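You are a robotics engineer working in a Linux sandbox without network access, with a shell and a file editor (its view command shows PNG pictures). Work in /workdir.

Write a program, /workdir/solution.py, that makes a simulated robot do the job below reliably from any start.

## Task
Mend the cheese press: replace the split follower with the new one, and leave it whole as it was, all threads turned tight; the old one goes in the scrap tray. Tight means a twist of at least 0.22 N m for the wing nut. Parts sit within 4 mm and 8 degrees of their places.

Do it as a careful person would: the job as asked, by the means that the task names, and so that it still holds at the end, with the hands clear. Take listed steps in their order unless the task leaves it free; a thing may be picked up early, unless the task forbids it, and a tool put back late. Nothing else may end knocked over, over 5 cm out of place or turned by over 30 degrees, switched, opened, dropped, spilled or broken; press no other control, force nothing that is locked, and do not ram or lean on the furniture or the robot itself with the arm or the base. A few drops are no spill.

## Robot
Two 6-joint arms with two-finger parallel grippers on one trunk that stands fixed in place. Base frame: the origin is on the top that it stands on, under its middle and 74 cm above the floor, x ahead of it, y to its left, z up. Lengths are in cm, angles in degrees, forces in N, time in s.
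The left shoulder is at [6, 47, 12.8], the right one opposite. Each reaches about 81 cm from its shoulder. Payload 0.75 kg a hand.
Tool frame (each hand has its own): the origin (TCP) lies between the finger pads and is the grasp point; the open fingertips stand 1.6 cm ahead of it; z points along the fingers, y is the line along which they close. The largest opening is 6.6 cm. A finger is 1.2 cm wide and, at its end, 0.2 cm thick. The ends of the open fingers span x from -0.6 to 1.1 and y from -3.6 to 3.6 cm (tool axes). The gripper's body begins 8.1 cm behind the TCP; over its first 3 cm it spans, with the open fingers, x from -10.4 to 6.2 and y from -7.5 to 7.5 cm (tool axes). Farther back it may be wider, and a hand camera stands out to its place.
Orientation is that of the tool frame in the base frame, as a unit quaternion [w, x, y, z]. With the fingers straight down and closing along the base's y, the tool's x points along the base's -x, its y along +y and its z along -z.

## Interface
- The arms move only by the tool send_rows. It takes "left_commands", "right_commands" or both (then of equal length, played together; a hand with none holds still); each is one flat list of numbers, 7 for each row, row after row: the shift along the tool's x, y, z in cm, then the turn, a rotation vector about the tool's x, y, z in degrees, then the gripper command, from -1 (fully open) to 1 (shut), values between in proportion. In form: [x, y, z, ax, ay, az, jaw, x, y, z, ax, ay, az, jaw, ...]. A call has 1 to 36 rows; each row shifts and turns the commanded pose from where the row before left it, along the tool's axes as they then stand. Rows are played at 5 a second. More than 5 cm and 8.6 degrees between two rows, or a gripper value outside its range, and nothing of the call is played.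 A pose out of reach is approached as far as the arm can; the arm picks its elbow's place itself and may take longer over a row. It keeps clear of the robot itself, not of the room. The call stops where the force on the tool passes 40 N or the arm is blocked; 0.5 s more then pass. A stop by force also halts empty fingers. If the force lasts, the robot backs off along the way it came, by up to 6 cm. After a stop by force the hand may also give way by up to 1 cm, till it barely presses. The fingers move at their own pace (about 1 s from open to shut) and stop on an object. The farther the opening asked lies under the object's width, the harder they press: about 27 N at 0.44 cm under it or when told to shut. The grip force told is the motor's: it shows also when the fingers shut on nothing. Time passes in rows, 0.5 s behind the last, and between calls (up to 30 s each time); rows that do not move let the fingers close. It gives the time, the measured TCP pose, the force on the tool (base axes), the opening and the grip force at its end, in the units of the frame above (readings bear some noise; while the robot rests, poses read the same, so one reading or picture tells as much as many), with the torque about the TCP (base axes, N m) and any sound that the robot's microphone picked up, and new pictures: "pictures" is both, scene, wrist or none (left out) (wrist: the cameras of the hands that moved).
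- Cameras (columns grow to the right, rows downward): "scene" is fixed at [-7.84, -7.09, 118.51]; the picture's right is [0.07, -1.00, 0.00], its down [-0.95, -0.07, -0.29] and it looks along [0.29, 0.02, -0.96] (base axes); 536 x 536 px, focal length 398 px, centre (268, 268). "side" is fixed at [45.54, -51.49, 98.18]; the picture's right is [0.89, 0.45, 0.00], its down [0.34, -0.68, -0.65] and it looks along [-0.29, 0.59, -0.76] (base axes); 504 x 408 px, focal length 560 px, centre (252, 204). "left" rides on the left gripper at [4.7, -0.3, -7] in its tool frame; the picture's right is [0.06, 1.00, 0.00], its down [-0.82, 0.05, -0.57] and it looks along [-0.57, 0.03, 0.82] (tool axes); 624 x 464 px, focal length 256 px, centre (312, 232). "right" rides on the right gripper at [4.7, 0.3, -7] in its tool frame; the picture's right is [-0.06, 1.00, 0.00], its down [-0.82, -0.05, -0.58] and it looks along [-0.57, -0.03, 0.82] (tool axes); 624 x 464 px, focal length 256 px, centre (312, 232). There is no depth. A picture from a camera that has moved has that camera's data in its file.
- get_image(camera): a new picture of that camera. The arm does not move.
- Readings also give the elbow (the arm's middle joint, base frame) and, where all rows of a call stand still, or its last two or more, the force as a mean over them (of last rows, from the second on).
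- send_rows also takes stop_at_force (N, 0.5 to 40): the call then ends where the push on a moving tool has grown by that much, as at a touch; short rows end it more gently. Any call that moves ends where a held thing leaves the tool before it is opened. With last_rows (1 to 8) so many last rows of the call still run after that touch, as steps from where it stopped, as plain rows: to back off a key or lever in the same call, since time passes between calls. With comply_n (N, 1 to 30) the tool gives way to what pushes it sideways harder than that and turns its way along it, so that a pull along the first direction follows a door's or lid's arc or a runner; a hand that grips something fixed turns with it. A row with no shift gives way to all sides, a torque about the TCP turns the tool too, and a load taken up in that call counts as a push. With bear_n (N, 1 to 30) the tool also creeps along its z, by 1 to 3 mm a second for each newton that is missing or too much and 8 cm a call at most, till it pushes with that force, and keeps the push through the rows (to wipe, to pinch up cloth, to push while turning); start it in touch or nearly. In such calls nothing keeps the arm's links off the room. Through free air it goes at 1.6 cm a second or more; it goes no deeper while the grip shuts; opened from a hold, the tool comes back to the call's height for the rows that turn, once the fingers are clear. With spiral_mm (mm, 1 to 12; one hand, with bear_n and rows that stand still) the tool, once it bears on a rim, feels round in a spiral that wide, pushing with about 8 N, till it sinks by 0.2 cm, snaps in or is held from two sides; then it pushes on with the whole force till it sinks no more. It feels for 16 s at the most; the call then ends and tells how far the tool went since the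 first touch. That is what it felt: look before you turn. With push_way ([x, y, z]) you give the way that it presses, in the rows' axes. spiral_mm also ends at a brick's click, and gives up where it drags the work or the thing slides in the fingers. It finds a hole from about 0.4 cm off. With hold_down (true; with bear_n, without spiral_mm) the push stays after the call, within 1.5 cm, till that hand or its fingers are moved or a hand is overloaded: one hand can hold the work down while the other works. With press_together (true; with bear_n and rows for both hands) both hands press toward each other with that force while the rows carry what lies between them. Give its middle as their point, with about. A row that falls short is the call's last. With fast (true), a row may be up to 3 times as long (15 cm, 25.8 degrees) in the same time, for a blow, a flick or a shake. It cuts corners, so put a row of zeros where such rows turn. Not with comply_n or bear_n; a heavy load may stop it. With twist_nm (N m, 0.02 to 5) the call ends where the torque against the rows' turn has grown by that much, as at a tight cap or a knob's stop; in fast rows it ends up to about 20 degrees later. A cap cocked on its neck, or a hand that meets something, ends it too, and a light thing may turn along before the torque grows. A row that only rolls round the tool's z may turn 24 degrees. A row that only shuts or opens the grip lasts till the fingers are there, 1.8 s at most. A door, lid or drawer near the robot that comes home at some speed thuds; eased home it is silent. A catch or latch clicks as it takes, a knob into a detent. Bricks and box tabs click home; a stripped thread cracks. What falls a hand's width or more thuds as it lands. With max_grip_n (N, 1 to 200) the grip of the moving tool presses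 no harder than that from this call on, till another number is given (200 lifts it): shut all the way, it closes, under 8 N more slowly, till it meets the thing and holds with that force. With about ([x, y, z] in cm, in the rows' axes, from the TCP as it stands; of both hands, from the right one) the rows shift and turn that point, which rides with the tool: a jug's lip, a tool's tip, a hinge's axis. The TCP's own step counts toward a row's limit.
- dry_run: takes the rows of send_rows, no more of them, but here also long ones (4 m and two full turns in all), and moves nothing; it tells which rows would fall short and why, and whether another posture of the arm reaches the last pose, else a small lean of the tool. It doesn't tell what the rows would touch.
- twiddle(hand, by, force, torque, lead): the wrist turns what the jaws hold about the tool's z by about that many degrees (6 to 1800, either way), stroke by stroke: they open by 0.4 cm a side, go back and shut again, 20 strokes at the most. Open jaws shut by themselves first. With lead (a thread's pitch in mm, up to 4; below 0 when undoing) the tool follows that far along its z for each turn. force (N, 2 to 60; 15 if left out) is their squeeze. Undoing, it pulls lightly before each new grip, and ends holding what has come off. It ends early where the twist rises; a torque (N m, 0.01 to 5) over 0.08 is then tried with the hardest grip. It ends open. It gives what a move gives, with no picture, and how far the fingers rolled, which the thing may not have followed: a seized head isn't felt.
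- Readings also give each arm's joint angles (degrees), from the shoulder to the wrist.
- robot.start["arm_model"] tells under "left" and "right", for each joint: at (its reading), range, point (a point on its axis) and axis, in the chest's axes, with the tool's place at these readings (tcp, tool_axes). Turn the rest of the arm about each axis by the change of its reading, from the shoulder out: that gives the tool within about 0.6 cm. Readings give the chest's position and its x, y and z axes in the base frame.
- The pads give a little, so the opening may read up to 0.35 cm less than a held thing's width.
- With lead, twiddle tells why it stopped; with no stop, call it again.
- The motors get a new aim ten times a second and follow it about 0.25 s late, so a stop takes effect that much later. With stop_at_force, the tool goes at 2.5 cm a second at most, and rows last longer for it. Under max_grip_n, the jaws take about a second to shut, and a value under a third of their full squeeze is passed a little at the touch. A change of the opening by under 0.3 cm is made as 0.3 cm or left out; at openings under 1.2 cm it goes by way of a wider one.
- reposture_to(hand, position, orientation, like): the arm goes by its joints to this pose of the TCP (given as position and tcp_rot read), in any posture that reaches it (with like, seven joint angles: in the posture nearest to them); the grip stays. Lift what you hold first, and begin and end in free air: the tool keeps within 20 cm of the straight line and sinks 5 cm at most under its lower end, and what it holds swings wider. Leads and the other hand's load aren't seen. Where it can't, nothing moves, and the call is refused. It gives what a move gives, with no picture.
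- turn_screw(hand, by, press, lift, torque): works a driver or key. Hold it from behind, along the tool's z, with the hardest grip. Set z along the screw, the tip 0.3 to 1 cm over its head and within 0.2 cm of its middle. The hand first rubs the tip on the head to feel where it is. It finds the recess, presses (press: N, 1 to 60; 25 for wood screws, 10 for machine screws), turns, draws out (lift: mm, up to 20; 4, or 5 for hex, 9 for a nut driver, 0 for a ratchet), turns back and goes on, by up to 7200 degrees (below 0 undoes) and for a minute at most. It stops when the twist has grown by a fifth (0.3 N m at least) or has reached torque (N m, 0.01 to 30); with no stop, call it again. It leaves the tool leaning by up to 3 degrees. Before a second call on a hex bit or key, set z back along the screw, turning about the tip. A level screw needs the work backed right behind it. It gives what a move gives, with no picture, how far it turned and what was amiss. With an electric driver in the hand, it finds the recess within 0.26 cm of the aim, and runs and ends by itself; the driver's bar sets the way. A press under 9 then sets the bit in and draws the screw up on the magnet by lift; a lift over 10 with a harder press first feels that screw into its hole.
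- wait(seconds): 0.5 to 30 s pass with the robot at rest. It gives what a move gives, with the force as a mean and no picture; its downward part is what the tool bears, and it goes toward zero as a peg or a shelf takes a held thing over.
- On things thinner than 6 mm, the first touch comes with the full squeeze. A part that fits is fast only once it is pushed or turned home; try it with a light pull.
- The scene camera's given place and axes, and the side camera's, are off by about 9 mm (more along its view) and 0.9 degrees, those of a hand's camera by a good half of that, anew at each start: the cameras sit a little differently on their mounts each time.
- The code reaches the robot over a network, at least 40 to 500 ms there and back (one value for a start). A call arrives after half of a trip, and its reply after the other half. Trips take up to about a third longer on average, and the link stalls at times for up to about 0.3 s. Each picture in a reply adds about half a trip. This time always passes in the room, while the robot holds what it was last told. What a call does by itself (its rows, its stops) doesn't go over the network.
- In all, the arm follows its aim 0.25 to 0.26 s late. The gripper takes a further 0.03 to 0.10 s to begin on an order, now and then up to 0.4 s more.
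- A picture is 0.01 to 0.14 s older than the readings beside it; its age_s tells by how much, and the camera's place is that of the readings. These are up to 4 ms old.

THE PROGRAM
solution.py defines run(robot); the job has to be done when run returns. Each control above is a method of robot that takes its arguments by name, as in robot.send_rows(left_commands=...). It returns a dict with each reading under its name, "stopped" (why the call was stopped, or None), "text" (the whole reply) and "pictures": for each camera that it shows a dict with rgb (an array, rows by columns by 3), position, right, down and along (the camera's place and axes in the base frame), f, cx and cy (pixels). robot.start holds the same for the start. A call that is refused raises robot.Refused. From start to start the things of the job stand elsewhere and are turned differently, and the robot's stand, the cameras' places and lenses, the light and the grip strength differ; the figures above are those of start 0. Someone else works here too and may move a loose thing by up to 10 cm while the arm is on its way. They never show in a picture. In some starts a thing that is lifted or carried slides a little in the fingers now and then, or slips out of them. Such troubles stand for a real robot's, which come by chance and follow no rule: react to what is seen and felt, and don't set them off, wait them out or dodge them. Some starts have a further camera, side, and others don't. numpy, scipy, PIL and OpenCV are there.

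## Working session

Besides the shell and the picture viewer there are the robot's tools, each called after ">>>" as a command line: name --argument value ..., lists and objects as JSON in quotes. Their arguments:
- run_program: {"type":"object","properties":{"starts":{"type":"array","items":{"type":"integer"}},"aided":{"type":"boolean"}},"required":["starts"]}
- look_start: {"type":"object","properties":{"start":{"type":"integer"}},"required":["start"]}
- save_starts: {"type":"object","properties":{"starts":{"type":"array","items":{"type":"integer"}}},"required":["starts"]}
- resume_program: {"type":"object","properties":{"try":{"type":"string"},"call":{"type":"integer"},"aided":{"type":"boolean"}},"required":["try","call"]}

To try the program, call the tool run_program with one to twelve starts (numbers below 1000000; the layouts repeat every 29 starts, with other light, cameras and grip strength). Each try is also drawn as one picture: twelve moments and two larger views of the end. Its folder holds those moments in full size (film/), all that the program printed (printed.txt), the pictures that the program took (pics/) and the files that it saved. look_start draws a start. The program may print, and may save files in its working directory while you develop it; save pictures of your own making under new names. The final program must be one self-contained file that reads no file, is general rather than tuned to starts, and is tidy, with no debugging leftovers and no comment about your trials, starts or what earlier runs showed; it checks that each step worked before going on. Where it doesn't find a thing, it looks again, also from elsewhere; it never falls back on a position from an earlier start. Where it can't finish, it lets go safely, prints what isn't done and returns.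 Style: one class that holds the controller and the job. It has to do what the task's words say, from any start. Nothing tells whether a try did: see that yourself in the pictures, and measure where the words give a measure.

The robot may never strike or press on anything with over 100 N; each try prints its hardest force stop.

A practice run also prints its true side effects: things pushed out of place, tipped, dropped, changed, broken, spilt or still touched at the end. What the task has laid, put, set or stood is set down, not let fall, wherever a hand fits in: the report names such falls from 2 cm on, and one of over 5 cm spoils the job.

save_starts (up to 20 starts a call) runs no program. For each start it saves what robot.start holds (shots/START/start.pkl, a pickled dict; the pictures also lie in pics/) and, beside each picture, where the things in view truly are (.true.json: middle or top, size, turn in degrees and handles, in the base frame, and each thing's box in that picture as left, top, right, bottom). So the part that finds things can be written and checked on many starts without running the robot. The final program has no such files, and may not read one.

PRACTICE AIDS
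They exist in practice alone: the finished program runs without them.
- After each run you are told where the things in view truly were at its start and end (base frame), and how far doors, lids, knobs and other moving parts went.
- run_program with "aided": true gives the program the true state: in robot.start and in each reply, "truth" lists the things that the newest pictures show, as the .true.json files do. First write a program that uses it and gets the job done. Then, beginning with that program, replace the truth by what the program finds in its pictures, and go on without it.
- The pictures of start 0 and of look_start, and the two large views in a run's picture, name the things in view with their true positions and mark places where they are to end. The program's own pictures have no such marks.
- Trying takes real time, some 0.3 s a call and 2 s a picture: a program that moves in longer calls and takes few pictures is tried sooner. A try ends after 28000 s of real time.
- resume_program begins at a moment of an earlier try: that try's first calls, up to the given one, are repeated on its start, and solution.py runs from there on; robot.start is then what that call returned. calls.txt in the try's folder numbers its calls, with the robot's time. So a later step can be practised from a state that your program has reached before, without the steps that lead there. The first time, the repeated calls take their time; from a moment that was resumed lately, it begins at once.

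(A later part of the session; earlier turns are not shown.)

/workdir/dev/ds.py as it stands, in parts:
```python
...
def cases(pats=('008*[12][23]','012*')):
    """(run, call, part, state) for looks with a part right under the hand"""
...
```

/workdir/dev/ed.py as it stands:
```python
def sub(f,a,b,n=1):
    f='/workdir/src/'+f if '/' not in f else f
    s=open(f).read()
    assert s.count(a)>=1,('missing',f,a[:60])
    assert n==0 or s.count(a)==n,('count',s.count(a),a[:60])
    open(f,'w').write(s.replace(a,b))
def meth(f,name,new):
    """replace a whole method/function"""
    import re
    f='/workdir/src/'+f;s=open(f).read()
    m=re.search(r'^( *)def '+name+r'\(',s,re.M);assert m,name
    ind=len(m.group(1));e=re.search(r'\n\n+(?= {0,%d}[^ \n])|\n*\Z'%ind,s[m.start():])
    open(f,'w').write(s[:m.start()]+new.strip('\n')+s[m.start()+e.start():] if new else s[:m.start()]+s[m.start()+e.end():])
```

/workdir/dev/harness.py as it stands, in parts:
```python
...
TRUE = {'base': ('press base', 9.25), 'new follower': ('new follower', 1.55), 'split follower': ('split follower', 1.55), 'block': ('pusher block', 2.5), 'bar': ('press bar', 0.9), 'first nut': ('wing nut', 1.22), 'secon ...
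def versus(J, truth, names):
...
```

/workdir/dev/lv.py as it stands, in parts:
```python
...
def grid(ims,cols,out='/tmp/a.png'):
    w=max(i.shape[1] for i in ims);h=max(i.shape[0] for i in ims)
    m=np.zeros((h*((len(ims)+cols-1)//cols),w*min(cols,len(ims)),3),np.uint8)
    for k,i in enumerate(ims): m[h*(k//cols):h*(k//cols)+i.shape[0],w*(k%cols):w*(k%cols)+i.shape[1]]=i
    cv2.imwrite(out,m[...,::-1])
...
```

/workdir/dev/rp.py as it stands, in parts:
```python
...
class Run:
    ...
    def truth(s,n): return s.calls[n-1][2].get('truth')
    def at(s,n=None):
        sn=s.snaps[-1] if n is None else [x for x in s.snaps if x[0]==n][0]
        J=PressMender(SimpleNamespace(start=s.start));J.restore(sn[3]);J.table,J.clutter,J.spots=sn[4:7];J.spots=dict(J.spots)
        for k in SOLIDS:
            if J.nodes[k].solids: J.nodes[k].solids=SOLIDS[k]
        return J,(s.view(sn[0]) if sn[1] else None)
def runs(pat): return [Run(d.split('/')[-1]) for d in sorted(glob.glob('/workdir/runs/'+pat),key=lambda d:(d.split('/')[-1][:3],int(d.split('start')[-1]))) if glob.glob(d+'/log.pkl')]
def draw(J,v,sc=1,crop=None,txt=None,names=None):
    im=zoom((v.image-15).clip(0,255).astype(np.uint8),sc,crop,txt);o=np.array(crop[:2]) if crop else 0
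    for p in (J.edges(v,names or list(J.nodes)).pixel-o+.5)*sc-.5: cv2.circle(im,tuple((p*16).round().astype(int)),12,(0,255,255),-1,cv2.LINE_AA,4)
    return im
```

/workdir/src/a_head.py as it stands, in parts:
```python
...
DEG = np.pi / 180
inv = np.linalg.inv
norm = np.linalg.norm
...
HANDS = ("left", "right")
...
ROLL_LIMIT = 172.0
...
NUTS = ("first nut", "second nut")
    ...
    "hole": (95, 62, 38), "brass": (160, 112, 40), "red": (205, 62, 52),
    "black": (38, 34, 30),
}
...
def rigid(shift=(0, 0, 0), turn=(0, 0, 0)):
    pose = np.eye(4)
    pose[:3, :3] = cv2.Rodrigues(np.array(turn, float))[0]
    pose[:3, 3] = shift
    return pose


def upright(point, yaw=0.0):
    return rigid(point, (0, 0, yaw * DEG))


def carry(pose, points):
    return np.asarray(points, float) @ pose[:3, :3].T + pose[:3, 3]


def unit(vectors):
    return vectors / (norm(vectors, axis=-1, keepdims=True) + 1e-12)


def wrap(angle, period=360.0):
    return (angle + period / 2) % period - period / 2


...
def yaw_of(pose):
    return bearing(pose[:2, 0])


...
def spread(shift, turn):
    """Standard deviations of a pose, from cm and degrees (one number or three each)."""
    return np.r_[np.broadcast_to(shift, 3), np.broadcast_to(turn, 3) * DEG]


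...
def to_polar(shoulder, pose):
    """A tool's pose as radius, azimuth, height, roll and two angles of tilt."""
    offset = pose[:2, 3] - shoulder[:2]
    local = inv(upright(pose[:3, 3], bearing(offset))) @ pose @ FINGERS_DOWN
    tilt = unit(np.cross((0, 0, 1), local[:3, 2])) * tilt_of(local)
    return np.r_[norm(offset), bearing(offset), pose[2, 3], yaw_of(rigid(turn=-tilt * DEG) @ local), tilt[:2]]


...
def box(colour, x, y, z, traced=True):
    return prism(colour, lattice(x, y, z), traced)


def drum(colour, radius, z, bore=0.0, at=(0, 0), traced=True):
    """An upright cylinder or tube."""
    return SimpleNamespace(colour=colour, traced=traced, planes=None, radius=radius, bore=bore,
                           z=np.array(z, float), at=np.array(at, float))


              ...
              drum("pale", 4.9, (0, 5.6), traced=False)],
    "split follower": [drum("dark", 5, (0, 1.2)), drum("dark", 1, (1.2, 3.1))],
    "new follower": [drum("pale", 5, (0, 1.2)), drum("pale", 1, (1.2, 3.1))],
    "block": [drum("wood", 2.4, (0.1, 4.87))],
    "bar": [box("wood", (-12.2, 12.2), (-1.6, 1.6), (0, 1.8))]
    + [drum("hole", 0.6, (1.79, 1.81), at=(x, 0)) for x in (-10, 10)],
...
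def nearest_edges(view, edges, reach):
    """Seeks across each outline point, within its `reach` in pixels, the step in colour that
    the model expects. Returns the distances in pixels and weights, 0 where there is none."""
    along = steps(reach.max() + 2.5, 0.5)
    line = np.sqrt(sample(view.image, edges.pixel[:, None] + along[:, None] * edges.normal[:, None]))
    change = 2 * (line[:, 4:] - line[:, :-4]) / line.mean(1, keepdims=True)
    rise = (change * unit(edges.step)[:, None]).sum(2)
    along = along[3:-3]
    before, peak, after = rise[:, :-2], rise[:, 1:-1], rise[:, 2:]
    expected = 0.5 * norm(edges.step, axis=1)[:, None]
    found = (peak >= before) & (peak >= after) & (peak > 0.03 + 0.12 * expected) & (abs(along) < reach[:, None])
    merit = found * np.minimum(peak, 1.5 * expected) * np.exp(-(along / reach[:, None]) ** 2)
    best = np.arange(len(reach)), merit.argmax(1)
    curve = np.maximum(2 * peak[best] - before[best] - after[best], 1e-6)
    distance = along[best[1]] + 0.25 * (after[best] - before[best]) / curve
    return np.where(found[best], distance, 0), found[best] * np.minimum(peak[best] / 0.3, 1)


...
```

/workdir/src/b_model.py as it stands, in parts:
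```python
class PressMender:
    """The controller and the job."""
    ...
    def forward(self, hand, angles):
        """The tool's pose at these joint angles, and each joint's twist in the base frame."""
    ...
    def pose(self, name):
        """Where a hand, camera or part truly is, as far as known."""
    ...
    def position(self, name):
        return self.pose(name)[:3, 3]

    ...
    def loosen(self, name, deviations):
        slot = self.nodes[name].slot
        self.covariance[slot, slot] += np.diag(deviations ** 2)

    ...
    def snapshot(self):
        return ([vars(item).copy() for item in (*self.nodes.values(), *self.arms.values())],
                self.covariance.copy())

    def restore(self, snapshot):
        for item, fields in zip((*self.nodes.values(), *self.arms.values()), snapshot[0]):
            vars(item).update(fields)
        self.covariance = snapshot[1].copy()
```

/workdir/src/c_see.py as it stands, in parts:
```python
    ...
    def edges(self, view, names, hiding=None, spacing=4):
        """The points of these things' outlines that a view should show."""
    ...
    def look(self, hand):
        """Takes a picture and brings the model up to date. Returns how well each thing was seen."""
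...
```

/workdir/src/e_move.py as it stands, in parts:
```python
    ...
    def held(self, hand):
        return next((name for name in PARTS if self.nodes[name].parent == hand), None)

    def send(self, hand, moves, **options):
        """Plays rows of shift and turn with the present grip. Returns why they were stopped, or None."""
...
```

```bash
cd /workdir; cat src/f_job.py; cat dev/harness.py dev/build.sh
```

```text
    # --------------------------------------------------------------- the job

    def survey(self):
        for hand in HANDS:
            self.grip(hand, FULL_OPENING)
            self.rest(hand)
            if not self.calibrate_camera(hand, self.picture(hand)):
                raise Unfinished("camera")
        for name, seat in SEATS.items():
            if name != "new follower":
                self.place(name, "base", rigid(seat), spread((0.06, 0.06, 0.02), (0.05, 0.05, 5 if name in NUTS else 0.3)))
        view = self.picture("scene")
        for name in ("base", "tray", "new follower"):
            if not self.find(view, name):
                raise Unfinished(name)
        for hand in sorted(HANDS, key=lambda hand: hand != self.nearest_hand("base")):
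            point = self.position("base" if hand == self.nearest_hand("base") else "tray")
            shoulder = self.arms[hand].shoulder
            radius, azimuth = norm((point - shoulder)[:2]), bearing(point - shoulder)
            self.reach(hand, from_polar(shoulder, (max(radius - 4, 22), azimuth, 29, 0, 0, 0)))
            self.first_look(hand)
            self.roll(hand, 50 * np.sign(-azimuth))
            self.look(hand)
            self.rest(hand)
        self.chart(self.picture(camera) for camera in ("scene", *HANDS))

    def seat(self, name):
        """A part's place on the press."""
        return np.add(SEATS[name], (0, 0, THREAD_PITCH * np.clip(self.turns.get(name, 0), 0, THREAD_TURNS)))

    def heading(self, hand):
        return yaw_of(self.pose(hand) @ FINGERS_DOWN)

    def over_nut(self, nut, heading):
        """The tool's pose for turning a nut: its roll axis lies along the stud."""
        tips = 0.6 - 0.025 * np.clip(self.turns[nut], 0, THREAD_TURNS)
        return stance(carry(self.pose("base"), self.seat(nut) + (0, 0, tips)), heading) @ rigid((FINGERTIP[0], 0, 0))

    def straddle(self, nut, way):
        """Sets open fingers on both sides of a nut's hub, ready to turn it this way.
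        Returns the hand and the heading at which its strokes end."""
        hand, middle = self.window(nut)
        self.grip(hand, FULL_OPENING)
        self.reach(hand, raised(self.over_nut(nut, middle), 4.5))
        self.look(hand)
        turn = np.clip(wrap(yaw_of(self.pose(nut)) - middle + way * 20, 180) - way * 20, -90, 90)
        self.roll(hand, turn)
        self.look(hand)
        self.settle(hand, raised(self.over_nut(nut, middle + turn), 1.2), 0.3)
        self.look(hand)
        self.settle(hand, self.over_nut(nut, middle + turn), 0.08)
        return hand, middle + way * 90

    def stroke(self, hand, nut, way, end, angle):
        """Grips a nut and turns it by `angle`, or up to the heading `end`. Returns whether it came tight."""
        arm, hub = self.arms[hand], (0, 0, FINGERTIP[2])
        self.grip(hand, 0)
        if not 1.35 < arm.opening < 2.4:
            raise Setback(f"the fingers missed the hub of the {nut}")
        start, point = arm.angles[5] / DEG, carry(self.pose(hand), hub)
        angle = min(angle, wrap(way * (end - self.heading(hand)) - 90) + 90)
        torque, pace = (JAM_TORQUE, 22.5) if way > 0 else (TIGHT_TORQUE, 22.5 if self.turns[nut] > 0.9 else 7)
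        tight = self.roll(hand, way * angle, pace, twist_nm=torque)
        if tight:
            tight = self.roll(hand, start + way * (angle + 8) - arm.angles[5] / DEG, 3, twist_nm=torque)
        turned = arm.angles[5] / DEG - start
        self.turns[nut] += turned / 360
        if abs(turned) > 150:  # the hand has swung round the stud, which shows where that is
            shift = (point + carry(self.pose(hand), hub)) / 2 - carry(self.pose("base"), SEATS[nut])
            self.nodes["base"].local = rigid(shift * (0.6, 0.6, 0)) @ self.pose("base")
        yaw = self.heading(hand) - way * 14 - yaw_of(self.pose("base"))
        self.place(nut, "base", upright(self.seat(nut), yaw), spread((0.02, 0.02, 0.03), (0.1, 0.1, 12)))
        self.grip(hand, FULL_OPENING)
        return bool(tight)

    def turn_nut(self, nut, turns):
        """Turns a nut in half-turn strokes until it is so far backed off. Returns whether it came tight first."""
        way = np.sign(turns - self.turns[nut])
        hand, end = self.straddle(nut, way)
        while True:
            tight = self.stroke(hand, nut, way, end, 360 * abs(turns - self.turns[nut]))
            if tight or way * (turns - self.turns[nut]) < 0.05:
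                break
            self.settle(hand, self.over_nut(nut, self.heading(hand)), 0.5)
            if self.roll(hand, wrap(end - way * 90 - self.heading(hand)) - way * 90, twist_nm=0.3):
                raise Setback(f"the fingers caught beside the {nut}")
            self.settle(hand, self.over_nut(nut, self.heading(hand)), 0.12)
        self.rise(hand, 4)
        self.look(hand)
        return tight

    def take(self, hand, name, grasp):
        part, arm = PARTS[name], self.arms[hand]
        self.grip(hand, part.opening)
        self.reach(hand, raised(self.pose(name) @ grasp, 7))
        self.look(hand)
        self.move(hand, raised(self.pose(name) @ grasp, part.height - part.tips + 0.7))
        self.look(hand)
        self.settle(hand, self.pose(name) @ grasp, 0.1)
        self.grip(hand, 0)
        if abs(arm.opening - part.width) > 0.6:
            self.grip(hand, part.opening)
            self.rise(hand, 4)
            raise Setback(f"the fingers missed the {name}")
        lift = part.entry + 1.5 - self.position(name)[2] if self.nodes[name].parent == "base" else 2
        self.hand_on(name, hand, spread(0.15, 2))
        self.rise(hand, lift, 0.5)
        self.look(hand)

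    def put(self, hand, name, parent, local):
        part = PARTS[name]

        def goal(height):
            return raised(self.pose(parent) @ local, height) @ inv(self.nodes[name].local)

        entry = part.entry - local[2, 3] if parent == "base" else 0
        self.reach(hand, goal(entry + (1.8 if parent == "base" else 3.5)))
        self.look(hand)
        if parent == "base":
            self.settle(hand, goal(entry + 0.7), 0.12)
            self.look(hand)
            self.settle(hand, goal(entry + 0.3), 0.06, 10 if name == "bar" else 1)
            self.move(hand, goal(entry - 0.5), 0.25, stop_at_force=10)
            self.look(hand)
        self.move(hand, goal(-0.15), 0.4, stop_at_force=12)
        self.look(hand)
        self.hand_on(name, parent, spread(0.15, 2))
        self.assume(name, local, spread((10, 10, 0.05), (0.2, 0.2, 90)))
        self.grip(hand, part.opening)
        self.rise(hand, part.height - part.tips + 2, 1.5)
        self.look(hand)

    def bring(self, name, goal):
        for _ in range(3):
            plan = self.route(name, goal)
            direct = plan is not None
            plan = plan or self.route(name, "relay")
            if not plan:
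                raise Unfinished(f"the {name} can't be brought to the {goal}")
            self.take(plan.hand, name, plan.grasp)
            self.put(plan.hand, name, plan.parent, plan.local)
            self.spots.pop(name, None)
            if direct:
                return

    def reserve(self):
        """Keeps room on the table for the big parts before the small ones are put down."""
        before = self.snapshot()
        for name in (*NUTS, "bar", "block"):
            self.nodes[name].solids = []
        if not self.route("split follower", "tray"):
            self.route("split follower", "relay")
        self.restore(before)
        self.route("bar", "table")

    def mend(self):
        self.survey()
        self.reserve()
        for nut in NUTS:
            self.turn_nut(nut, THREAD_TURNS + 0.4)
            self.bring(nut, "table")
        for name, goal in (("bar", "table"), ("block", "table"), ("split follower", "tray"),
                           ("new follower", "press"), ("block", "press"), ("bar", "press")):
            self.bring(name, goal)
        for nut in NUTS:
            self.bring(nut, "press")
            print("TIGHT", self.turn_nut(nut, 0.05 if nut == NUTS[0] else -2), self.turns)
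        print("TIGHT", self.turn_nut(NUTS[0], -2), self.turns)
        for hand in HANDS:
            self.rest(hand)


def run(robot):
    PressMender(robot).mend()


# ======================= dev harness
import pickle, time, traceback, inspect
np.set_printoptions(precision=2, suppress=True, linewidth=220)
class Rec:
    def __init__(s, robot):
        s.r = robot; s.start = robot.start; s.Refused = robot.Refused; s.calls = []; s.truth = robot.start.get('truth'); s.clock = 0; s.snaps = []
    def __getattr__(s, name):
        def call(**kw):
            assert len(s.calls) < 1300, 'call limit'
            o = getattr(s.r, name)(**kw)
            slim = {k: v for k, v in o.items() if k != 'pictures'}
            slim['pictures'] = {c: {k: v for k, v in p.items() if k != 'rgb'} for c, p in (o.get('pictures') or {}).items()}
            s.calls.append((name, kw, slim, where()))
            if o.get('truth'): s.truth = o['truth']
            s.clock = o.get('clock', s.clock)
            if name == 'send_rows':
                h = 'left' if 'left_commands' in kw else 'right'
                snd = [l for l in o['text'].split('\n') if 'sound' in l or 'heard' in l]
                print(len(s.calls), 't%.0f' % s.clock, where(), h[0], len(kw[h + '_commands']) // 7, np.array(o[h + '_position']), 'F', np.array(o[h + '_wrist_force']), 'Tz', o[h + '_ft_torque'][2], 'w', o[h + '_gripper_width'], ('STOP ' + o['stopped'][:110]) if o['stopped'] else '', *snd)
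            return o
        return call
def where():
    f = inspect.currentframe(); out = []
    while f:
        n = f.f_code.co_name
        if n == 'mend': break
        if n not in ('where', 'call', 'send', 'follow', 'wrapped', 'picture', '<genexpr>', '<lambda>'): out.append(n)
        f = f.f_back
    return '/'.join(out[::-1][-4:])
TRUE = {'base': ('press base', 9.25), 'new follower': ('new follower', 1.55), 'split follower': ('split follower', 1.55), 'block': ('pusher block', 2.5), 'bar': ('press bar', 0.9), 'first nut': ('wing nut', 1.22), 'second nut': ('wing nut', 1.22), 'mould': ('cheese mould', 4), 'tray': ('scrap', .4)}
def versus(J, truth, names):
    out = ''
    for n in names:
        if n in TRUE and truth:
            c = carry(J.pose(n), (0, 0, TRUE[n][1])); ts = [t for t in truth if t['name'] == TRUE[n][0]]
            if ts:
                t = min(ts, key=lambda t: norm(t.get('centre', t.get('top')) - c))
                out += ' | %s %s' % (n, c - t.get('centre', t.get('top')))
                if n in ('base', 'bar') + NUTS: out += ' y%.1f' % wrap(yaw_of(J.pose(n)) - t['yaw'], 180)
                if t.get('tilt') or tilt_of(J.pose(n)) > 1: out += ' tilt %.1f/%s' % (tilt_of(J.pose(n)), t.get('tilt'))
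    return out
def run(robot):
    R = Rec(robot); J = PressMender(R); t0 = time.time()
    pic, fit, settle = J.picture, J.fit, J.settle
    def picture(camera):
        v = pic(camera); R.snaps.append((len(R.calls), camera, where(), J.snapshot(), J.table, J.clutter, dict(J.spots))); return v
    def wrapped(view, names=None):
        o = fit(view, names)
        print('  FIT', len(R.calls), where(), {k[:6]: round(float(v), 2) for k, v in sorted(o.items())}, versus(J, R.truth, sorted(o))); return o
    J.picture, J.fit = picture, wrapped
    def wrapped(hand, goal, *a, **k):
        o = settle(hand, goal, *a, **k); print('  SETTLED', (J.pose(hand) - goal)[:3, 3], turn_of(inv(goal) @ J.pose(hand)) / DEG); return o
    J.settle = wrapped
    for E in (Setback, Unfinished):
        E.__init__ = lambda s, *a: print('!!!!', type(s).__name__, len(R.calls), *a)
    try: J.mend()
    except Exception: print('!!!! CRASH', traceback.format_exc())
    finally:
        R.snaps.append((len(R.calls), None, 'end', J.snapshot(), J.table, J.clutter, dict(J.spots)))
        st = dict(robot.start); st['pictures'] = {c: {k: v for k, v in p.items() if k != 'rgb'} for c, p in st['pictures'].items()}
        pickle.dump((st, R.calls, R.snaps), open('log.pkl', 'wb'))
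        print('END clock', R.clock, 'real %.0f' % (time.time() - t0), 'cpu %.0f' % time.process_time(), 'pictures', len(R.snaps)); print(' ' * 3000)
#!/bin/bash
cd /workdir
cat src/[a-z]_*.py > solution.py
[ "$1" = final ] || cat dev/harness.py >> solution.py
python3 -c "import solution" && rm -rf __pycache__
```

```bash
cd /workdir/dev; cat rp.py ds.py ed.py show.sh ov.py crops.py t12.py tq.py tl.py nutlog.py; ls ../runs | tail -40; du -sh ../runs; df -h /workdir | tail -1
```

```text
"""Offline access to logged runs."""
import glob,pickle,sys,time,json
from lv import grid,zoom
exec(''.join(open(f).read() for f in sorted(glob.glob('/workdir/src/[a-z]_*.py'))))
exec(open('/workdir/dev/harness.py').read())
class Run:
    def __init__(s,name):
        s.dir=sorted(glob.glob('/workdir/runs/'+name))[0];s.name=s.dir.split('/')[-1]
        s.start,s.calls,s.snaps=pickle.load(open(s.dir+'/log.pkl','rb'))
    def rgb(s,n,c):
        fs=sorted(glob.glob(f'{s.dir}/pics/*_{c}.png'),key=lambda f:int(f.split('/')[-1].split('_')[0]))
        return cv2.imread(fs[sum(c in x[2]['pictures'] for x in s.calls[:n])])[...,::-1].copy()
    def view(s,n):
        (c,p),=s.calls[n-1][2]['pictures'].items();return make_view(c,dict(p,rgb=s.rgb(n,c)))
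    def truth(s,n): return s.calls[n-1][2].get('truth')
    def at(s,n=None):
        sn=s.snaps[-1] if n is None else [x for x in s.snaps if x[0]==n][0]
        J=PressMender(SimpleNamespace(start=s.start));J.restore(sn[3]);J.table,J.clutter,J.spots=sn[4:7];J.spots=dict(J.spots)
        for k in SOLIDS:
            if J.nodes[k].solids: J.nodes[k].solids=SOLIDS[k]
        return J,(s.view(sn[0]) if sn[1] else None)
def runs(pat): return [Run(d.split('/')[-1]) for d in sorted(glob.glob('/workdir/runs/'+pat),key=lambda d:(d.split('/')[-1][:3],int(d.split('start')[-1]))) if glob.glob(d+'/log.pkl')]
def draw(J,v,sc=1,crop=None,txt=None,names=None):
    im=zoom((v.image-15).clip(0,255).astype(np.uint8),sc,crop,txt);o=np.array(crop[:2]) if crop else 0
    for p in (J.edges(v,names or list(J.nodes)).pixel-o+.5)*sc-.5: cv2.circle(im,tuple((p*16).round().astype(int)),12,(0,255,255),-1,cv2.LINE_AA,4)
    return im
from rp import *
def cases(pats=('008*[12][23]','012*')):
    """(run, call, part, state) for looks with a part right under the hand"""
    out=[]
    for p in pats:
      for R in runs(p):
        J=PressMender(SimpleNamespace(start=R.start))
        for sn in R.snaps:
            if sn[1] not in HANDS or 'survey' in sn[2] or 'turn_nut' in sn[2] or 'bring' not in sn[2] and 'take' not in sn[2] and 'put' not in sn[2]: continue
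            J.restore(sn[3]);ns=[n for n in PARTS if norm((J.position(n)-J.position(sn[1]))[:2])<3]
            if not ns or (R.name=='012_start29' and sn[0]>297) or (R.name=='012_start50' and sn[0]>240): continue
            n=max(ns,key=lambda n:J.position(n)[2]);par=J.nodes[n].parent
            out.append((R,sn[0],n,'held' if par in HANDS else par or 'table'))
    return out
def sub(f,a,b,n=1):
    f='/workdir/src/'+f if '/' not in f else f
    s=open(f).read()
    assert s.count(a)>=1,('missing',f,a[:60])
    assert n==0 or s.count(a)==n,('count',s.count(a),a[:60])
    open(f,'w').write(s.replace(a,b))
def meth(f,name,new):
    """replace a whole method/function"""
    import re
    f='/workdir/src/'+f;s=open(f).read()
    m=re.search(r'^( *)def '+name+r'\(',s,re.M);assert m,name
    ind=len(m.group(1));e=re.search(r'\n\n+(?= {0,%d}[^ \n])|\n*\Z'%ind,s[m.start():])
    open(f,'w').write(s[:m.start()]+new.strip('\n')+s[m.start()+e.start():] if new else s[:m.start()]+s[m.start()+e.end():])
#!/bin/bash
# show.sh run from to [name]
python3 - "$@" <<'PY'
import sys,re,glob
run,a,b=sys.argv[1],int(sys.argv[2]),int(sys.argv[3]);names=sys.argv[4:];n=0
for l in open(glob.glob('/workdir/runs/'+run)[0]+'/printed.txt'):
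    l=l.rstrip();m=re.match(r' *(?:FIT )?(\d+) ',l)
    if m: n=int(m.group(1))
    if not a<=n<=b or not l.strip(): continue
    if 'FIT' in l:
        p=l.split(' | ');d=eval(p[0][p[0].index('{'):])
        l=p[0][:p[0].index('{')]+' '.join(f'{k[:5].strip()}:{v*100:.0f}' for k,v in d.items())+' '+' '.join(x for x in p[1:] if x.startswith(tuple(names+['base'])))
    print(re.sub(r' +',' ',l).replace('bring/','').replace('[ ','[').replace(' ]',']'))
PY
from rp import *
# ov.py cols run:call ...   overlay of the state before the next picture (i.e. after the fit)
ims=[];cache={}
for a in sys.argv[2:]:
    r,ns=a.split(':');R=Run(r)
    for n in map(int,ns.split(',')):
        J,v=R.at(n);c=v.eye.split()[0];J.picture=lambda h:v
        sh=J.look(c) if c in HANDS else {}
        ims.append(cv2.resize(draw(J,v,1,None,f'{r} {n} '+' '.join(f'{k[:3]}{x*100:.0f}' for k,x in sorted(sh.items()))),(624,464)))
grid(ims,int(sys.argv[1]))
from rp import *
# crops.py runs name where-substring max [size]
name,wh,mx=sys.argv[2],sys.argv[3],int(sys.argv[4]);ims=[]
S=[(R,sn) for R in runs(sys.argv[1]) for sn in R.snaps if sn[1] in HANDS and wh in sn[2]]
C=[]
for R,sn in S:
    J=PressMender(SimpleNamespace(start=R.start));J.restore(sn[3])
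    for n in SOLIDS:
        if name in n and J.nodes[n].solids and norm((J.position(n)-J.position(sn[1]))[:2])<(3 if n in PARTS else 9): C.append((R,sn,n))
for k in np.unique(np.linspace(0,len(C)-1,mx).astype(int)):
    R,sn,n=C[k];J,v=R.at(sn[0]);J.picture=lambda h:v;sh=J.look(sn[1])
    e=J.edges(v,[n])
    if not len(e.pixel): continue
    c=(e.pixel.min(0)+e.pixel.max(0))/2;r=int(min(max(np.ptp(e.pixel,axis=0))*.65,231));c=np.clip(c,r,v.size-r-1).astype(int)
    ims.append(cv2.resize(draw(J,v,150/r,(c[0]-r,c[1]-r,c[0]+r,c[1]+r),f'{R.name[9:]}/{sn[0]} {sh.get(n,0):.2f}',[n]),(300,300)))
grid(ims,4)
from rp import *
# shares and errors of a part over logged pictures
name=sys.argv[2];out=[]
for R in runs(sys.argv[1]):
  for sn in R.snaps:
    if sn[1] not in HANDS or 'survey' in sn[2]: continue
    J,v=R.at(sn[0]);J.picture=lambda h:v
    ns=[n for n in SOLIDS if name in n and J.nodes[n].solids and norm((J.position(n)-J.position(sn[1]))[:2])<3]
    if not ns: continue
    n=ns[0];J.loosen(n,spread((.15,.15,.01),(0.1,0.1,8)));J.nodes[n].local=J.nodes[n].local@upright((.1,.1,0),5);sh=J.look(sn[1])
    T=R.truth(sn[0]);B=[t for t in T if t['name']=='press base'];c=carry(J.pose(n),(0,0,TRUE[n][1]));t=min([t for t in T if t['name']==TRUE[n][0]],key=lambda t:norm(t['centre']-c))
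    out.append((['base',None,'left','right'].index(J.nodes[n].parent),sh.get(n,0),abs(wrap(yaw_of(J.pose(n))-t['yaw']-(wrap(yaw_of(J.pose('base'))-B[0]['yaw'],180) if B else 0),180))))
out=np.array(out)
for k in range(3):
    o=out[np.minimum(out[:,0],2)==k];print(['press','table','held'][k],len(o),'share',np.percentile(o[:,1],[0,10,50,90]),'yaw',np.percentile(o[:,2],[50,75,90,100]))
from rp import *
for R in runs(sys.argv[1]):
    seq={}
    for i,(name,kw,o,wh) in enumerate(R.calls,1):
        if name!='send_rows' or not ('stroke' in wh or 'tighten' in wh): continue
        h='left' if 'left_commands' in kw else 'right';p=np.array(o[h+'_position']);T=o['truth']
        n=min([t for t in T if t['name']=='wing nut'],key=lambda t:norm(t['centre']-p));B=[t for t in T if t['name']=='press base'][0];bar=[t for t in T if t['name']=='press bar'][0]
        side=np.sign((np.array(n['centre'])-B['centre'])[:2]@[np.cos(B['yaw']*DEG),np.sin(B['yaw']*DEG)])
        rows=np.array(kw[h+'_commands']).reshape(-1,7)
        if i>int(sys.argv[2]): seq.setdefault(side,[]).append((n['yaw']-B['yaw'],i,o[h+'_ft_torque'][2],o[h+'_gripper_width'],bool(o['stopped']),rows[0,6]>0 and abs(rows[:,5].sum())>2,*bar['foot_top_z']))
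    for k,s in seq.items():
        s=np.array(s);a=-np.r_[0,np.cumsum(wrap(np.diff(s[:,0])+90)-90)]/360
        print(R.name,k,' '.join('%d:%.2f y%.0f T%.2f w%.2f%s b%.1f,'%(x[1],t,wrap(x[0]),x[2],x[3],'!'*int(x[4]),x[7]-x[6]) for x,t in [(x,t) for x,t in zip(s,a) if t>5.3 and x[5]][:7]))
from rp import *
# tl.py run from to thing
R=Run(sys.argv[1]);a,b=int(sys.argv[2]),int(sys.argv[3])
import re
for i,(name,kw,o,wh) in enumerate(R.calls[a-1:b],a):
    if name!='send_rows': continue
    h='left' if 'left_commands' in kw else 'right';p=np.array(o[h+'_position']);T=o.get('truth') or []
    rows=np.array(kw[h+'_commands']).reshape(-1,7)
    s=' | '.join('%s %s %.0f t%s'%(t['name'].split()[-1][:3],t['centre'],t['yaw'],t['tilt']) for t in T if any(n in t['name'] for n in sys.argv[4:]) and 'centre' in t)
    snd=[l for l in o['text'].split('\n') if 'sound' in l or 'heard' in l]
    print(re.sub(' +',' ',' '.join(map(str,(i,'/'.join(w[:5] for w in wh.split('/')[-2:]),h[0],'%.0f'%rows[:,5].sum(),p.round(1),'F',np.round(o[h+'_wrist_force']).astype(int),'T',o[h+'_ft_torque'][2],'w',o[h+'_gripper_width'],'|',s,(o['stopped'] or '')[:90],*snd)))).replace('[ ','[').replace(',',''))
from rp import *
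R=Run(sys.argv[1]);a,b=int(sys.argv[2]),int(sys.argv[3])
for i,(name,kw,o,wh) in enumerate(R.calls[a-1:b],a):
    if name!='send_rows': print(i,name,wh.split('/')[-1]);continue
    h='left' if 'left_commands' in kw else 'right';p=np.array(o[h+'_position']);T=o['truth']
    n=min([t for t in T if t['name']=='wing nut'],key=lambda t:norm(t['centre']-p));B=[t for t in T if t['name']=='press base'][0]
    rows=np.array(kw[h+'_commands']).reshape(-1,7)
    print(i,'/'.join(w[:5] for w in wh.split('/')[-2:]),'%.0f'%rows[:,5].sum(),p,'j%.0f'%o[h+'_joint angles'][6],'F',np.round(o[h+'_wrist_force']).astype(int),'T',o[h+'_ft_torque'][2],'w',o[h+'_gripper_width'],'| nut-p',np.round(n['centre']-p,1),'%.0f'%n['yaw'],'base',B['centre'][:2],B['yaw'],B['tilt'] or '',(o['stopped'] or '')[20:70])
006_start5
007_start0
007_start10
007_start13
007_start17
007_start19
007_start2
007_start22
007_start23
007_start26
007_start4
007_start5
007_start9
008_start0
008_start10
008_start13
008_start2
008_start22
008_start5
009_start0
009_start13
010_start0
010_start13
010_start2
010_start5
011_start0
011_start13
011_start2
012_start29
012_start31
012_start33
012_start34
012_start38
012_start39
012_start41
012_start46
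012_start47
012_start48
012_start50
012_start55
956M	../runs
/dev/vda        252G  2.5G   79G   4% /
```

```bash
cd /workdir/src; cp -r /workdir/src /workdir/src_bak_012; PYTHONPATH=../dev python3 - <<'E'
from ed import *
meth('e_move.py','roll','''
    def wrist(self, hand):
        """How far the hand is rolled from the middle of its range, counter-clockwise from above."""
        arm = self.arms[hand]
        return to_polar(arm.shoulder, self.forward(hand, arm.angles)[0])[3]

    def roll(self, hand, angle, pace=22.5, **options):
        """Turns the hand about its fingers, counter-clockwise from above."""
        angle = np.clip(self.wrist(hand) + angle, -ROLL_LIMIT, ROLL_LIMIT) - self.wrist(hand)
        count = int(abs(angle) / pace) + 1
        return self.send(hand, [(0, 0, 0, 0, 0, -angle / count)] * count, **options)
''')
sub('f_job.py','start, point = arm.angles[5] / DEG, carry','start, point = self.wrist(hand), carry')
sub('f_job.py','(angle + 8) - arm.angles[5] / DEG, 3','(angle + 8) - self.wrist(hand), 3')
sub('f_job.py','turned = arm.angles[5] / DEG - start','turned = self.wrist(hand) - start')
E
cd ../dev; python3 crops.py '012*' block '' 16
```

```text
(no output)
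```

View /tmp/a.png

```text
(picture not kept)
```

```bash
cd /workdir/dev; cat > bm.py <<'E'
from ds import *
import os,multiprocessing as mp
cv2.setNumThreads(1)
C=cases()
def one(k):
    R,n,name,st=C[k];J,v=R.at(n);h=v.eye.split()[0];J.picture=lambda h:v;s0=J.snapshot();rng=np.random.default_rng(k)
    if st!='base' or name in NUTS+('bar','block'):
        J.loosen(name,spread((.2,.2,.01),(0.1,0.1,6 if name in NUTS else 1)));J.nodes[name].local=J.nodes[name].local@upright((.12,.12,0),4 if name in NUTS else 0)
    sh=J.look(h);T=R.truth(n);c=carry(J.pose(name),(0,0,TRUE[name][1]))
    t=min([t for t in T if t['name']==TRUE[name][0]],key=lambda t:norm(t['centre']-c));B=[t for t in T if t['name']=='press base']
    err=np.nan
    if B and norm((c-J.position('base'))[:2])<12:
        P=upright((*B[0]['centre'][:2],0),yaw_of(J.pose('base'))+wrap(B[0]['yaw']-yaw_of(J.pose('base')),180))
        err=norm((carry(inv(P),t['centre'])-carry(inv(J.pose('base')),c))[:2])
    ab=np.nan
    if st=='table':
        J.restore(s0);a=rng.uniform(0,7);J.nodes[name].local=rigid(np.array([np.cos(a),np.sin(a),0])*rng.uniform(2,6))@J.nodes[name].local;ab=J.look(h).get(name,0)
    return sh.get(name,0),ab,err,sh.get('base',np.nan) if err==err else np.nan
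if __name__=='__main__':
    t0=time.time();ks=[k for k in range(len(C)) if (k%2==0 or 'nut' not in C[k][2]) and (len(sys.argv)<2 or any(a in C[k][2] for a in sys.argv[1:]))]
    with mp.Pool(2) as p: o=np.array(p.map(one,ks))
    for nm in ('nut','bar','block','split','new'):
        for st in ('table','base','held'):
            x=o[[nm in C[k][2] and C[k][3]==st for k in ks]]
            if len(x): print('%-6s%-6s%3d present'%(nm,st,len(x)),np.percentile(x[:,0],[0,10,50]),*(('absent',np.percentile(x[:,1],[50,90,100])) if st=='table' else ('err   ',np.nanpercentile(x[:,2],[50,90,100]),'base',np.nanpercentile(x[:,3],[0,10,50]))))
    print(time.time()-t0)
E
export OMP_NUM_THREADS=1 OPENBLAS_NUM_THREADS=1; python3 bm.py
```

```text
nut   table  21 present [0.41 0.55 0.7 ] absent [0.   0.13 0.82]
nut   base   23 present [0.57 0.71 0.79] err    [0.08 0.14 0.17] base [0.78 0.8  0.88]
nut   held   45 present [0.65 0.75 0.83] err    [0.11 0.17 0.24] base [0.57 0.67 0.83]
bar   table  16 present [0.53 0.55 0.6 ] absent [0.04 0.26 0.38]
bar   base   18 present [0.55 0.6  0.68] err    [0.09 0.21 0.25] base [0.8  0.83 0.92]
bar   held   41 present [0.31 0.47 0.55] err    [0.1  0.14 0.25] base [0.63 0.88 0.95]
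block table  16 present [0.39 0.46 0.54] absent [0.04 0.12 0.16]
block base   19 present [0.36 0.38 0.83] err    [0.03 0.08 0.11] base [0.68 0.72 0.8 ]
block held   43 present [0.32 0.43 0.59] err    [0.04 0.08 0.11] base [0.63 0.72 0.9 ]
split table  16 present [0.12 0.16 0.29] absent [0.04 0.08 0.15]
split base   12 present [0.45 0.48 0.55] err    [0.06 0.11 0.11] base [0.6  0.63 0.84]
split held   33 present [0.29 0.33 0.45] err    [0.08 0.11 0.11] base [0.73 0.74 0.92]
new   table  10 present [0.75 0.77 0.8 ] absent [0.03 0.07 0.09]
new   base    5 present [0.65 0.66 0.75] err    [0.07 0.08 0.08] base [0.67 0.74 0.92]
new   held   25 present [0.46 0.49 0.63] err    [0.12 0.15 0.28] base [0.46 0.76 0.92]
50.201568841934204
```

```bash
cd /workdir/src; PYTHONPATH=../dev python3 - <<'E'
from ed import *
sub('a_head.py','''    "black": (38, 34, 30),''','''    "black": (38, 34, 30), "grey": (172, 133, 96), "beech": (265, 190, 112),''')
sub('a_head.py','''[drum("dark", 5, (0, 1.2)), drum("dark", 1, (1.2, 3.1))]''','''[drum("grey", 5, (0, 1.2)), drum("grey", 1, (1.2, 3.1))]''')
sub('a_head.py','''[box("wood", (-12.2''','''[box("beech", (-12.2''')
E
cd ../dev; export OMP_NUM_THREADS=1 OPENBLAS_NUM_THREADS=1; python3 bm.py bar split
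cd ../src; PYTHONPATH=../dev python3 - <<'E'
from ed import *
sub('a_head.py','''    rise = (change * unit(edges.step)[:, None]).sum(2)
''','''    rise = np.maximum(*((change * unit(edges.step + light)[:, None]).sum(2) for light in (-0.3, 0.3)))
''')
E
cd ../dev; python3 bm.py
```

```text
bar   table  16 present [0.7  0.73 0.75] absent [0.05 0.22 0.54]
bar   base   18 present [0.47 0.6  0.67] err    [0.08 0.18 0.24] base [0.77 0.85 0.9 ]
bar   held   41 present [0.33 0.44 0.57] err    [0.11 0.16 0.25] base [0.63 0.8  0.95]
split table  16 present [0.08 0.21 0.5 ] absent [0.06 0.11 0.13]
split base   12 present [0.22 0.24 0.36] err    [0.06 0.11 0.11] base [0.57 0.73 0.92]
split held   33 present [0.26 0.37 0.49] err    [0.07 0.11 0.11] base [0.73 0.82 0.95]
18.71823024749756
nut   table  21 present [0.78 0.84 0.89] absent [0.06 0.32 0.93]
nut   base   23 present [0.78 0.82 0.9 ] err    [0.09 0.14 0.17] base [0.79 0.8  0.89]
nut   held   45 present [0.34 0.55 0.87] err    [0.12 0.2  0.23] base [0.62 0.65 0.84]
bar   table  16 present [0.72 0.73 0.76] absent [0.1  0.36 0.54]
bar   base   18 present [0.65 0.68 0.79] err    [0.06 0.19 0.24] base [0.78 0.83 0.94]
bar   held   41 present [0.56 0.66 0.71] err    [0.1  0.15 0.22] base [0.67 0.87 0.96]
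block table  16 present [0.63 0.7  0.83] absent [0.08 0.18 0.24]
block base   19 present [0.45 0.53 0.88] err    [0.04 0.09 0.14] base [0.7  0.72 0.81]
block held   43 present [0.47 0.56 0.73] err    [0.07 0.11 0.17] base [0.64 0.74 0.9 ]
split table  16 present [0.27 0.34 0.52] absent [0.11 0.18 0.22]
split base   12 present [0.53 0.53 0.59] err    [0.06 0.11 0.11] base [0.74 0.77 0.92]
split held   33 present [0.29 0.37 0.54] err    [0.08 0.1  0.12] base [0.73 0.77 0.91]
new   table  10 present [0.76 0.79 0.83] absent [0.04 0.08 0.1 ]
new   base    5 present [0.67 0.69 0.75] err    [0.07 0.08 0.09] base [0.71 0.76 0.94]
new   held   25 present [0.52 0.55 0.68] err    [0.11 0.16 0.28] base [0.46 0.73 0.9 ]
46.69923543930054
```

```bash
cd /workdir/dev; export OMP_NUM_THREADS=1 OPENBLAS_NUM_THREADS=1; cat > worst.py <<'E'
from ds import *
# worst.py name state n
C=[c for c in cases() if sys.argv[1] in c[2] and sys.argv[2] in c[3]];o=[]
for R,n,name,st in C:
    J,v=R.at(n);J.picture=lambda h:v;sh=J.look(v.eye.split()[0]);e=J.edges(v,[name])
    if not len(e.pixel): continue
    c=(e.pixel.min(0)+e.pixel.max(0))/2;r=int(min(max(np.ptp(e.pixel,axis=0))*.6,231));c=np.clip(c,r,v.size-r-1).astype(int)
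    o.append((sh.get(name,0),cv2.resize(draw(J,v,150/r,(c[0]-r,c[1]-r,c[0]+r,c[1]+r),f'{R.name[9:]}/{n} {st} {sh.get(name,0):.2f}',[name]),(300,300))))
o.sort(key=lambda x:x[0]);grid([x[1] for x in o[:int(sys.argv[3])*2:2]],4)
E
python3 worst.py split '' 8; cp /tmp/a.png /tmp/b.png; python3 worst.py nut held 4; python3 -c "
import cv2,numpy as np;cv2.imwrite('/tmp/a.png',np.vstack([cv2.imread('/tmp/b.png'),cv2.imread('/tmp/a.png')]))"
```

```text
(no output)
```

View /tmp/a.png

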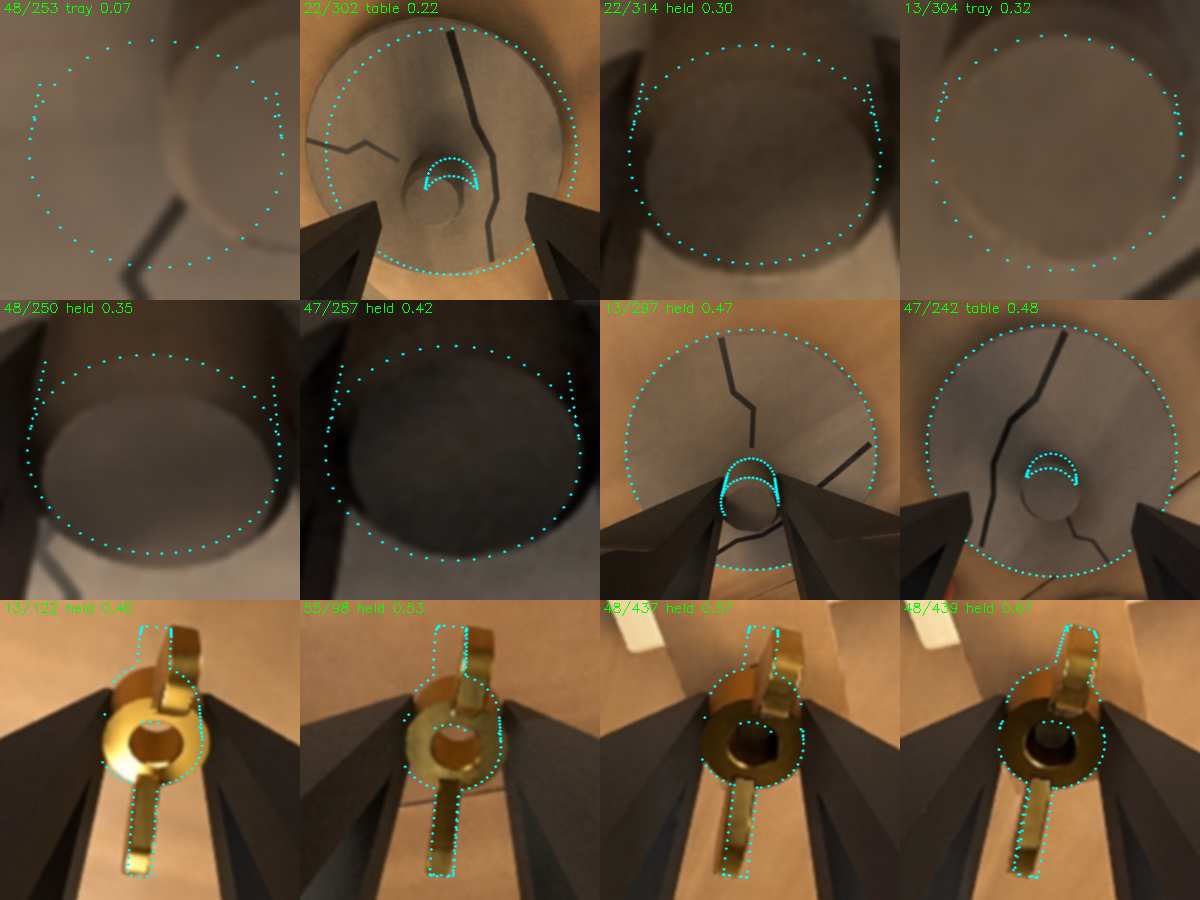

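```bash
cd /workdir/dev; export OMP_NUM_THREADS=1 OPENBLAS_NUM_THREADS=1; cat > t13.py <<'E'
from rp import *
ims=[]
for R in runs('012*')+runs('007*'):
    best=None
    for sn in R.snaps:
        if sn[1] not in HANDS: continue
        J=PressMender(SimpleNamespace(start=R.start));J.restore(sn[3])
        if not J.nodes['tray'].solids or J.held(sn[1]): continue
        s=carry(inv(J.pose(sn[1]+' eye')),J.position('tray'))
        if s[2]>0 and abs(s[0]/s[2])<.6 and -.6<s[1]/s[2]<.1 and (best is None or norm(s)<best[0]): best=(norm(s),sn[0])
    if best and len(ims)<8:
        J,v=R.at(best[1]);J.picture=lambda h:v;J.loosen('tray',spread((1,1,0.01),(.01,.01,3)));sh=J.look(v.eye.split()[0]);e=J.edges(v,['tray'])
        c=(e.pixel.min(0)+e.pixel.max(0))/2;r=int(min(max(np.ptp(e.pixel,axis=0))*.65,231));c=np.clip(c,r,v.size-r-1).astype(int)
        ims.append(cv2.resize(draw(J,v,170/r,(c[0]-r,c[1]-r,c[0]+r,c[1]+r),f'{R.name[9:]}/{best[1]} {sh.get("tray",0):.2f}',['tray']),(340,340)))
        print(R.name,versus(J,R.truth(best[1]),['tray','base']))
print([t for t in R.start['truth'] if 'scrap' in t['name']])
grid(ims,4)
E
python3 t13.py
```

```text
012_start29  | tray [0.71 0.17 0.  ] | base [ 0.44  0.13 -0.05] y1.7
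012_start31  | tray [ 0.09  0.05 -0.  ] | base [-0.39 -0.04 -0.05] y0.7
012_start33  | tray [ 0.45  0.57 -0.  ] | base [ 0.47 -0.35 -0.05] y-0.7
012_start34  | tray [-2.66  0.76 -0.  ] | base [-0.43  0.25 -0.05] y-0.4
012_start38  | tray [ 1.05  0.11 -0.  ] | base [ 0.72  0.1  -0.05] y0.4
012_start41  | tray [ 0.29  0.14 -0.  ] | base [-0.52  0.44 -0.05] y-0.7
012_start46  | tray [ 0.23  0.14 -0.  ] | base [-0.09 -0.13 -0.05] y-0.3
012_start47  | tray [ 0.45  0.1  -0.  ] | base [ 0.45  0.45 -0.05] y0.5
[{'name': 'scrap', 'top': [21.0, 23.0, 0.4], 'size': [15.4, 15.4], 'yaw': -90.0}, {'name': 'scrap tray', 'centre': [21.0, 23.0, 1.3], 'size': [16.0, 16.0, 2.5], 'yaw': -90.0, 'tilt': 0, 'foot_top_z': [0.0, 2.5]}]
```

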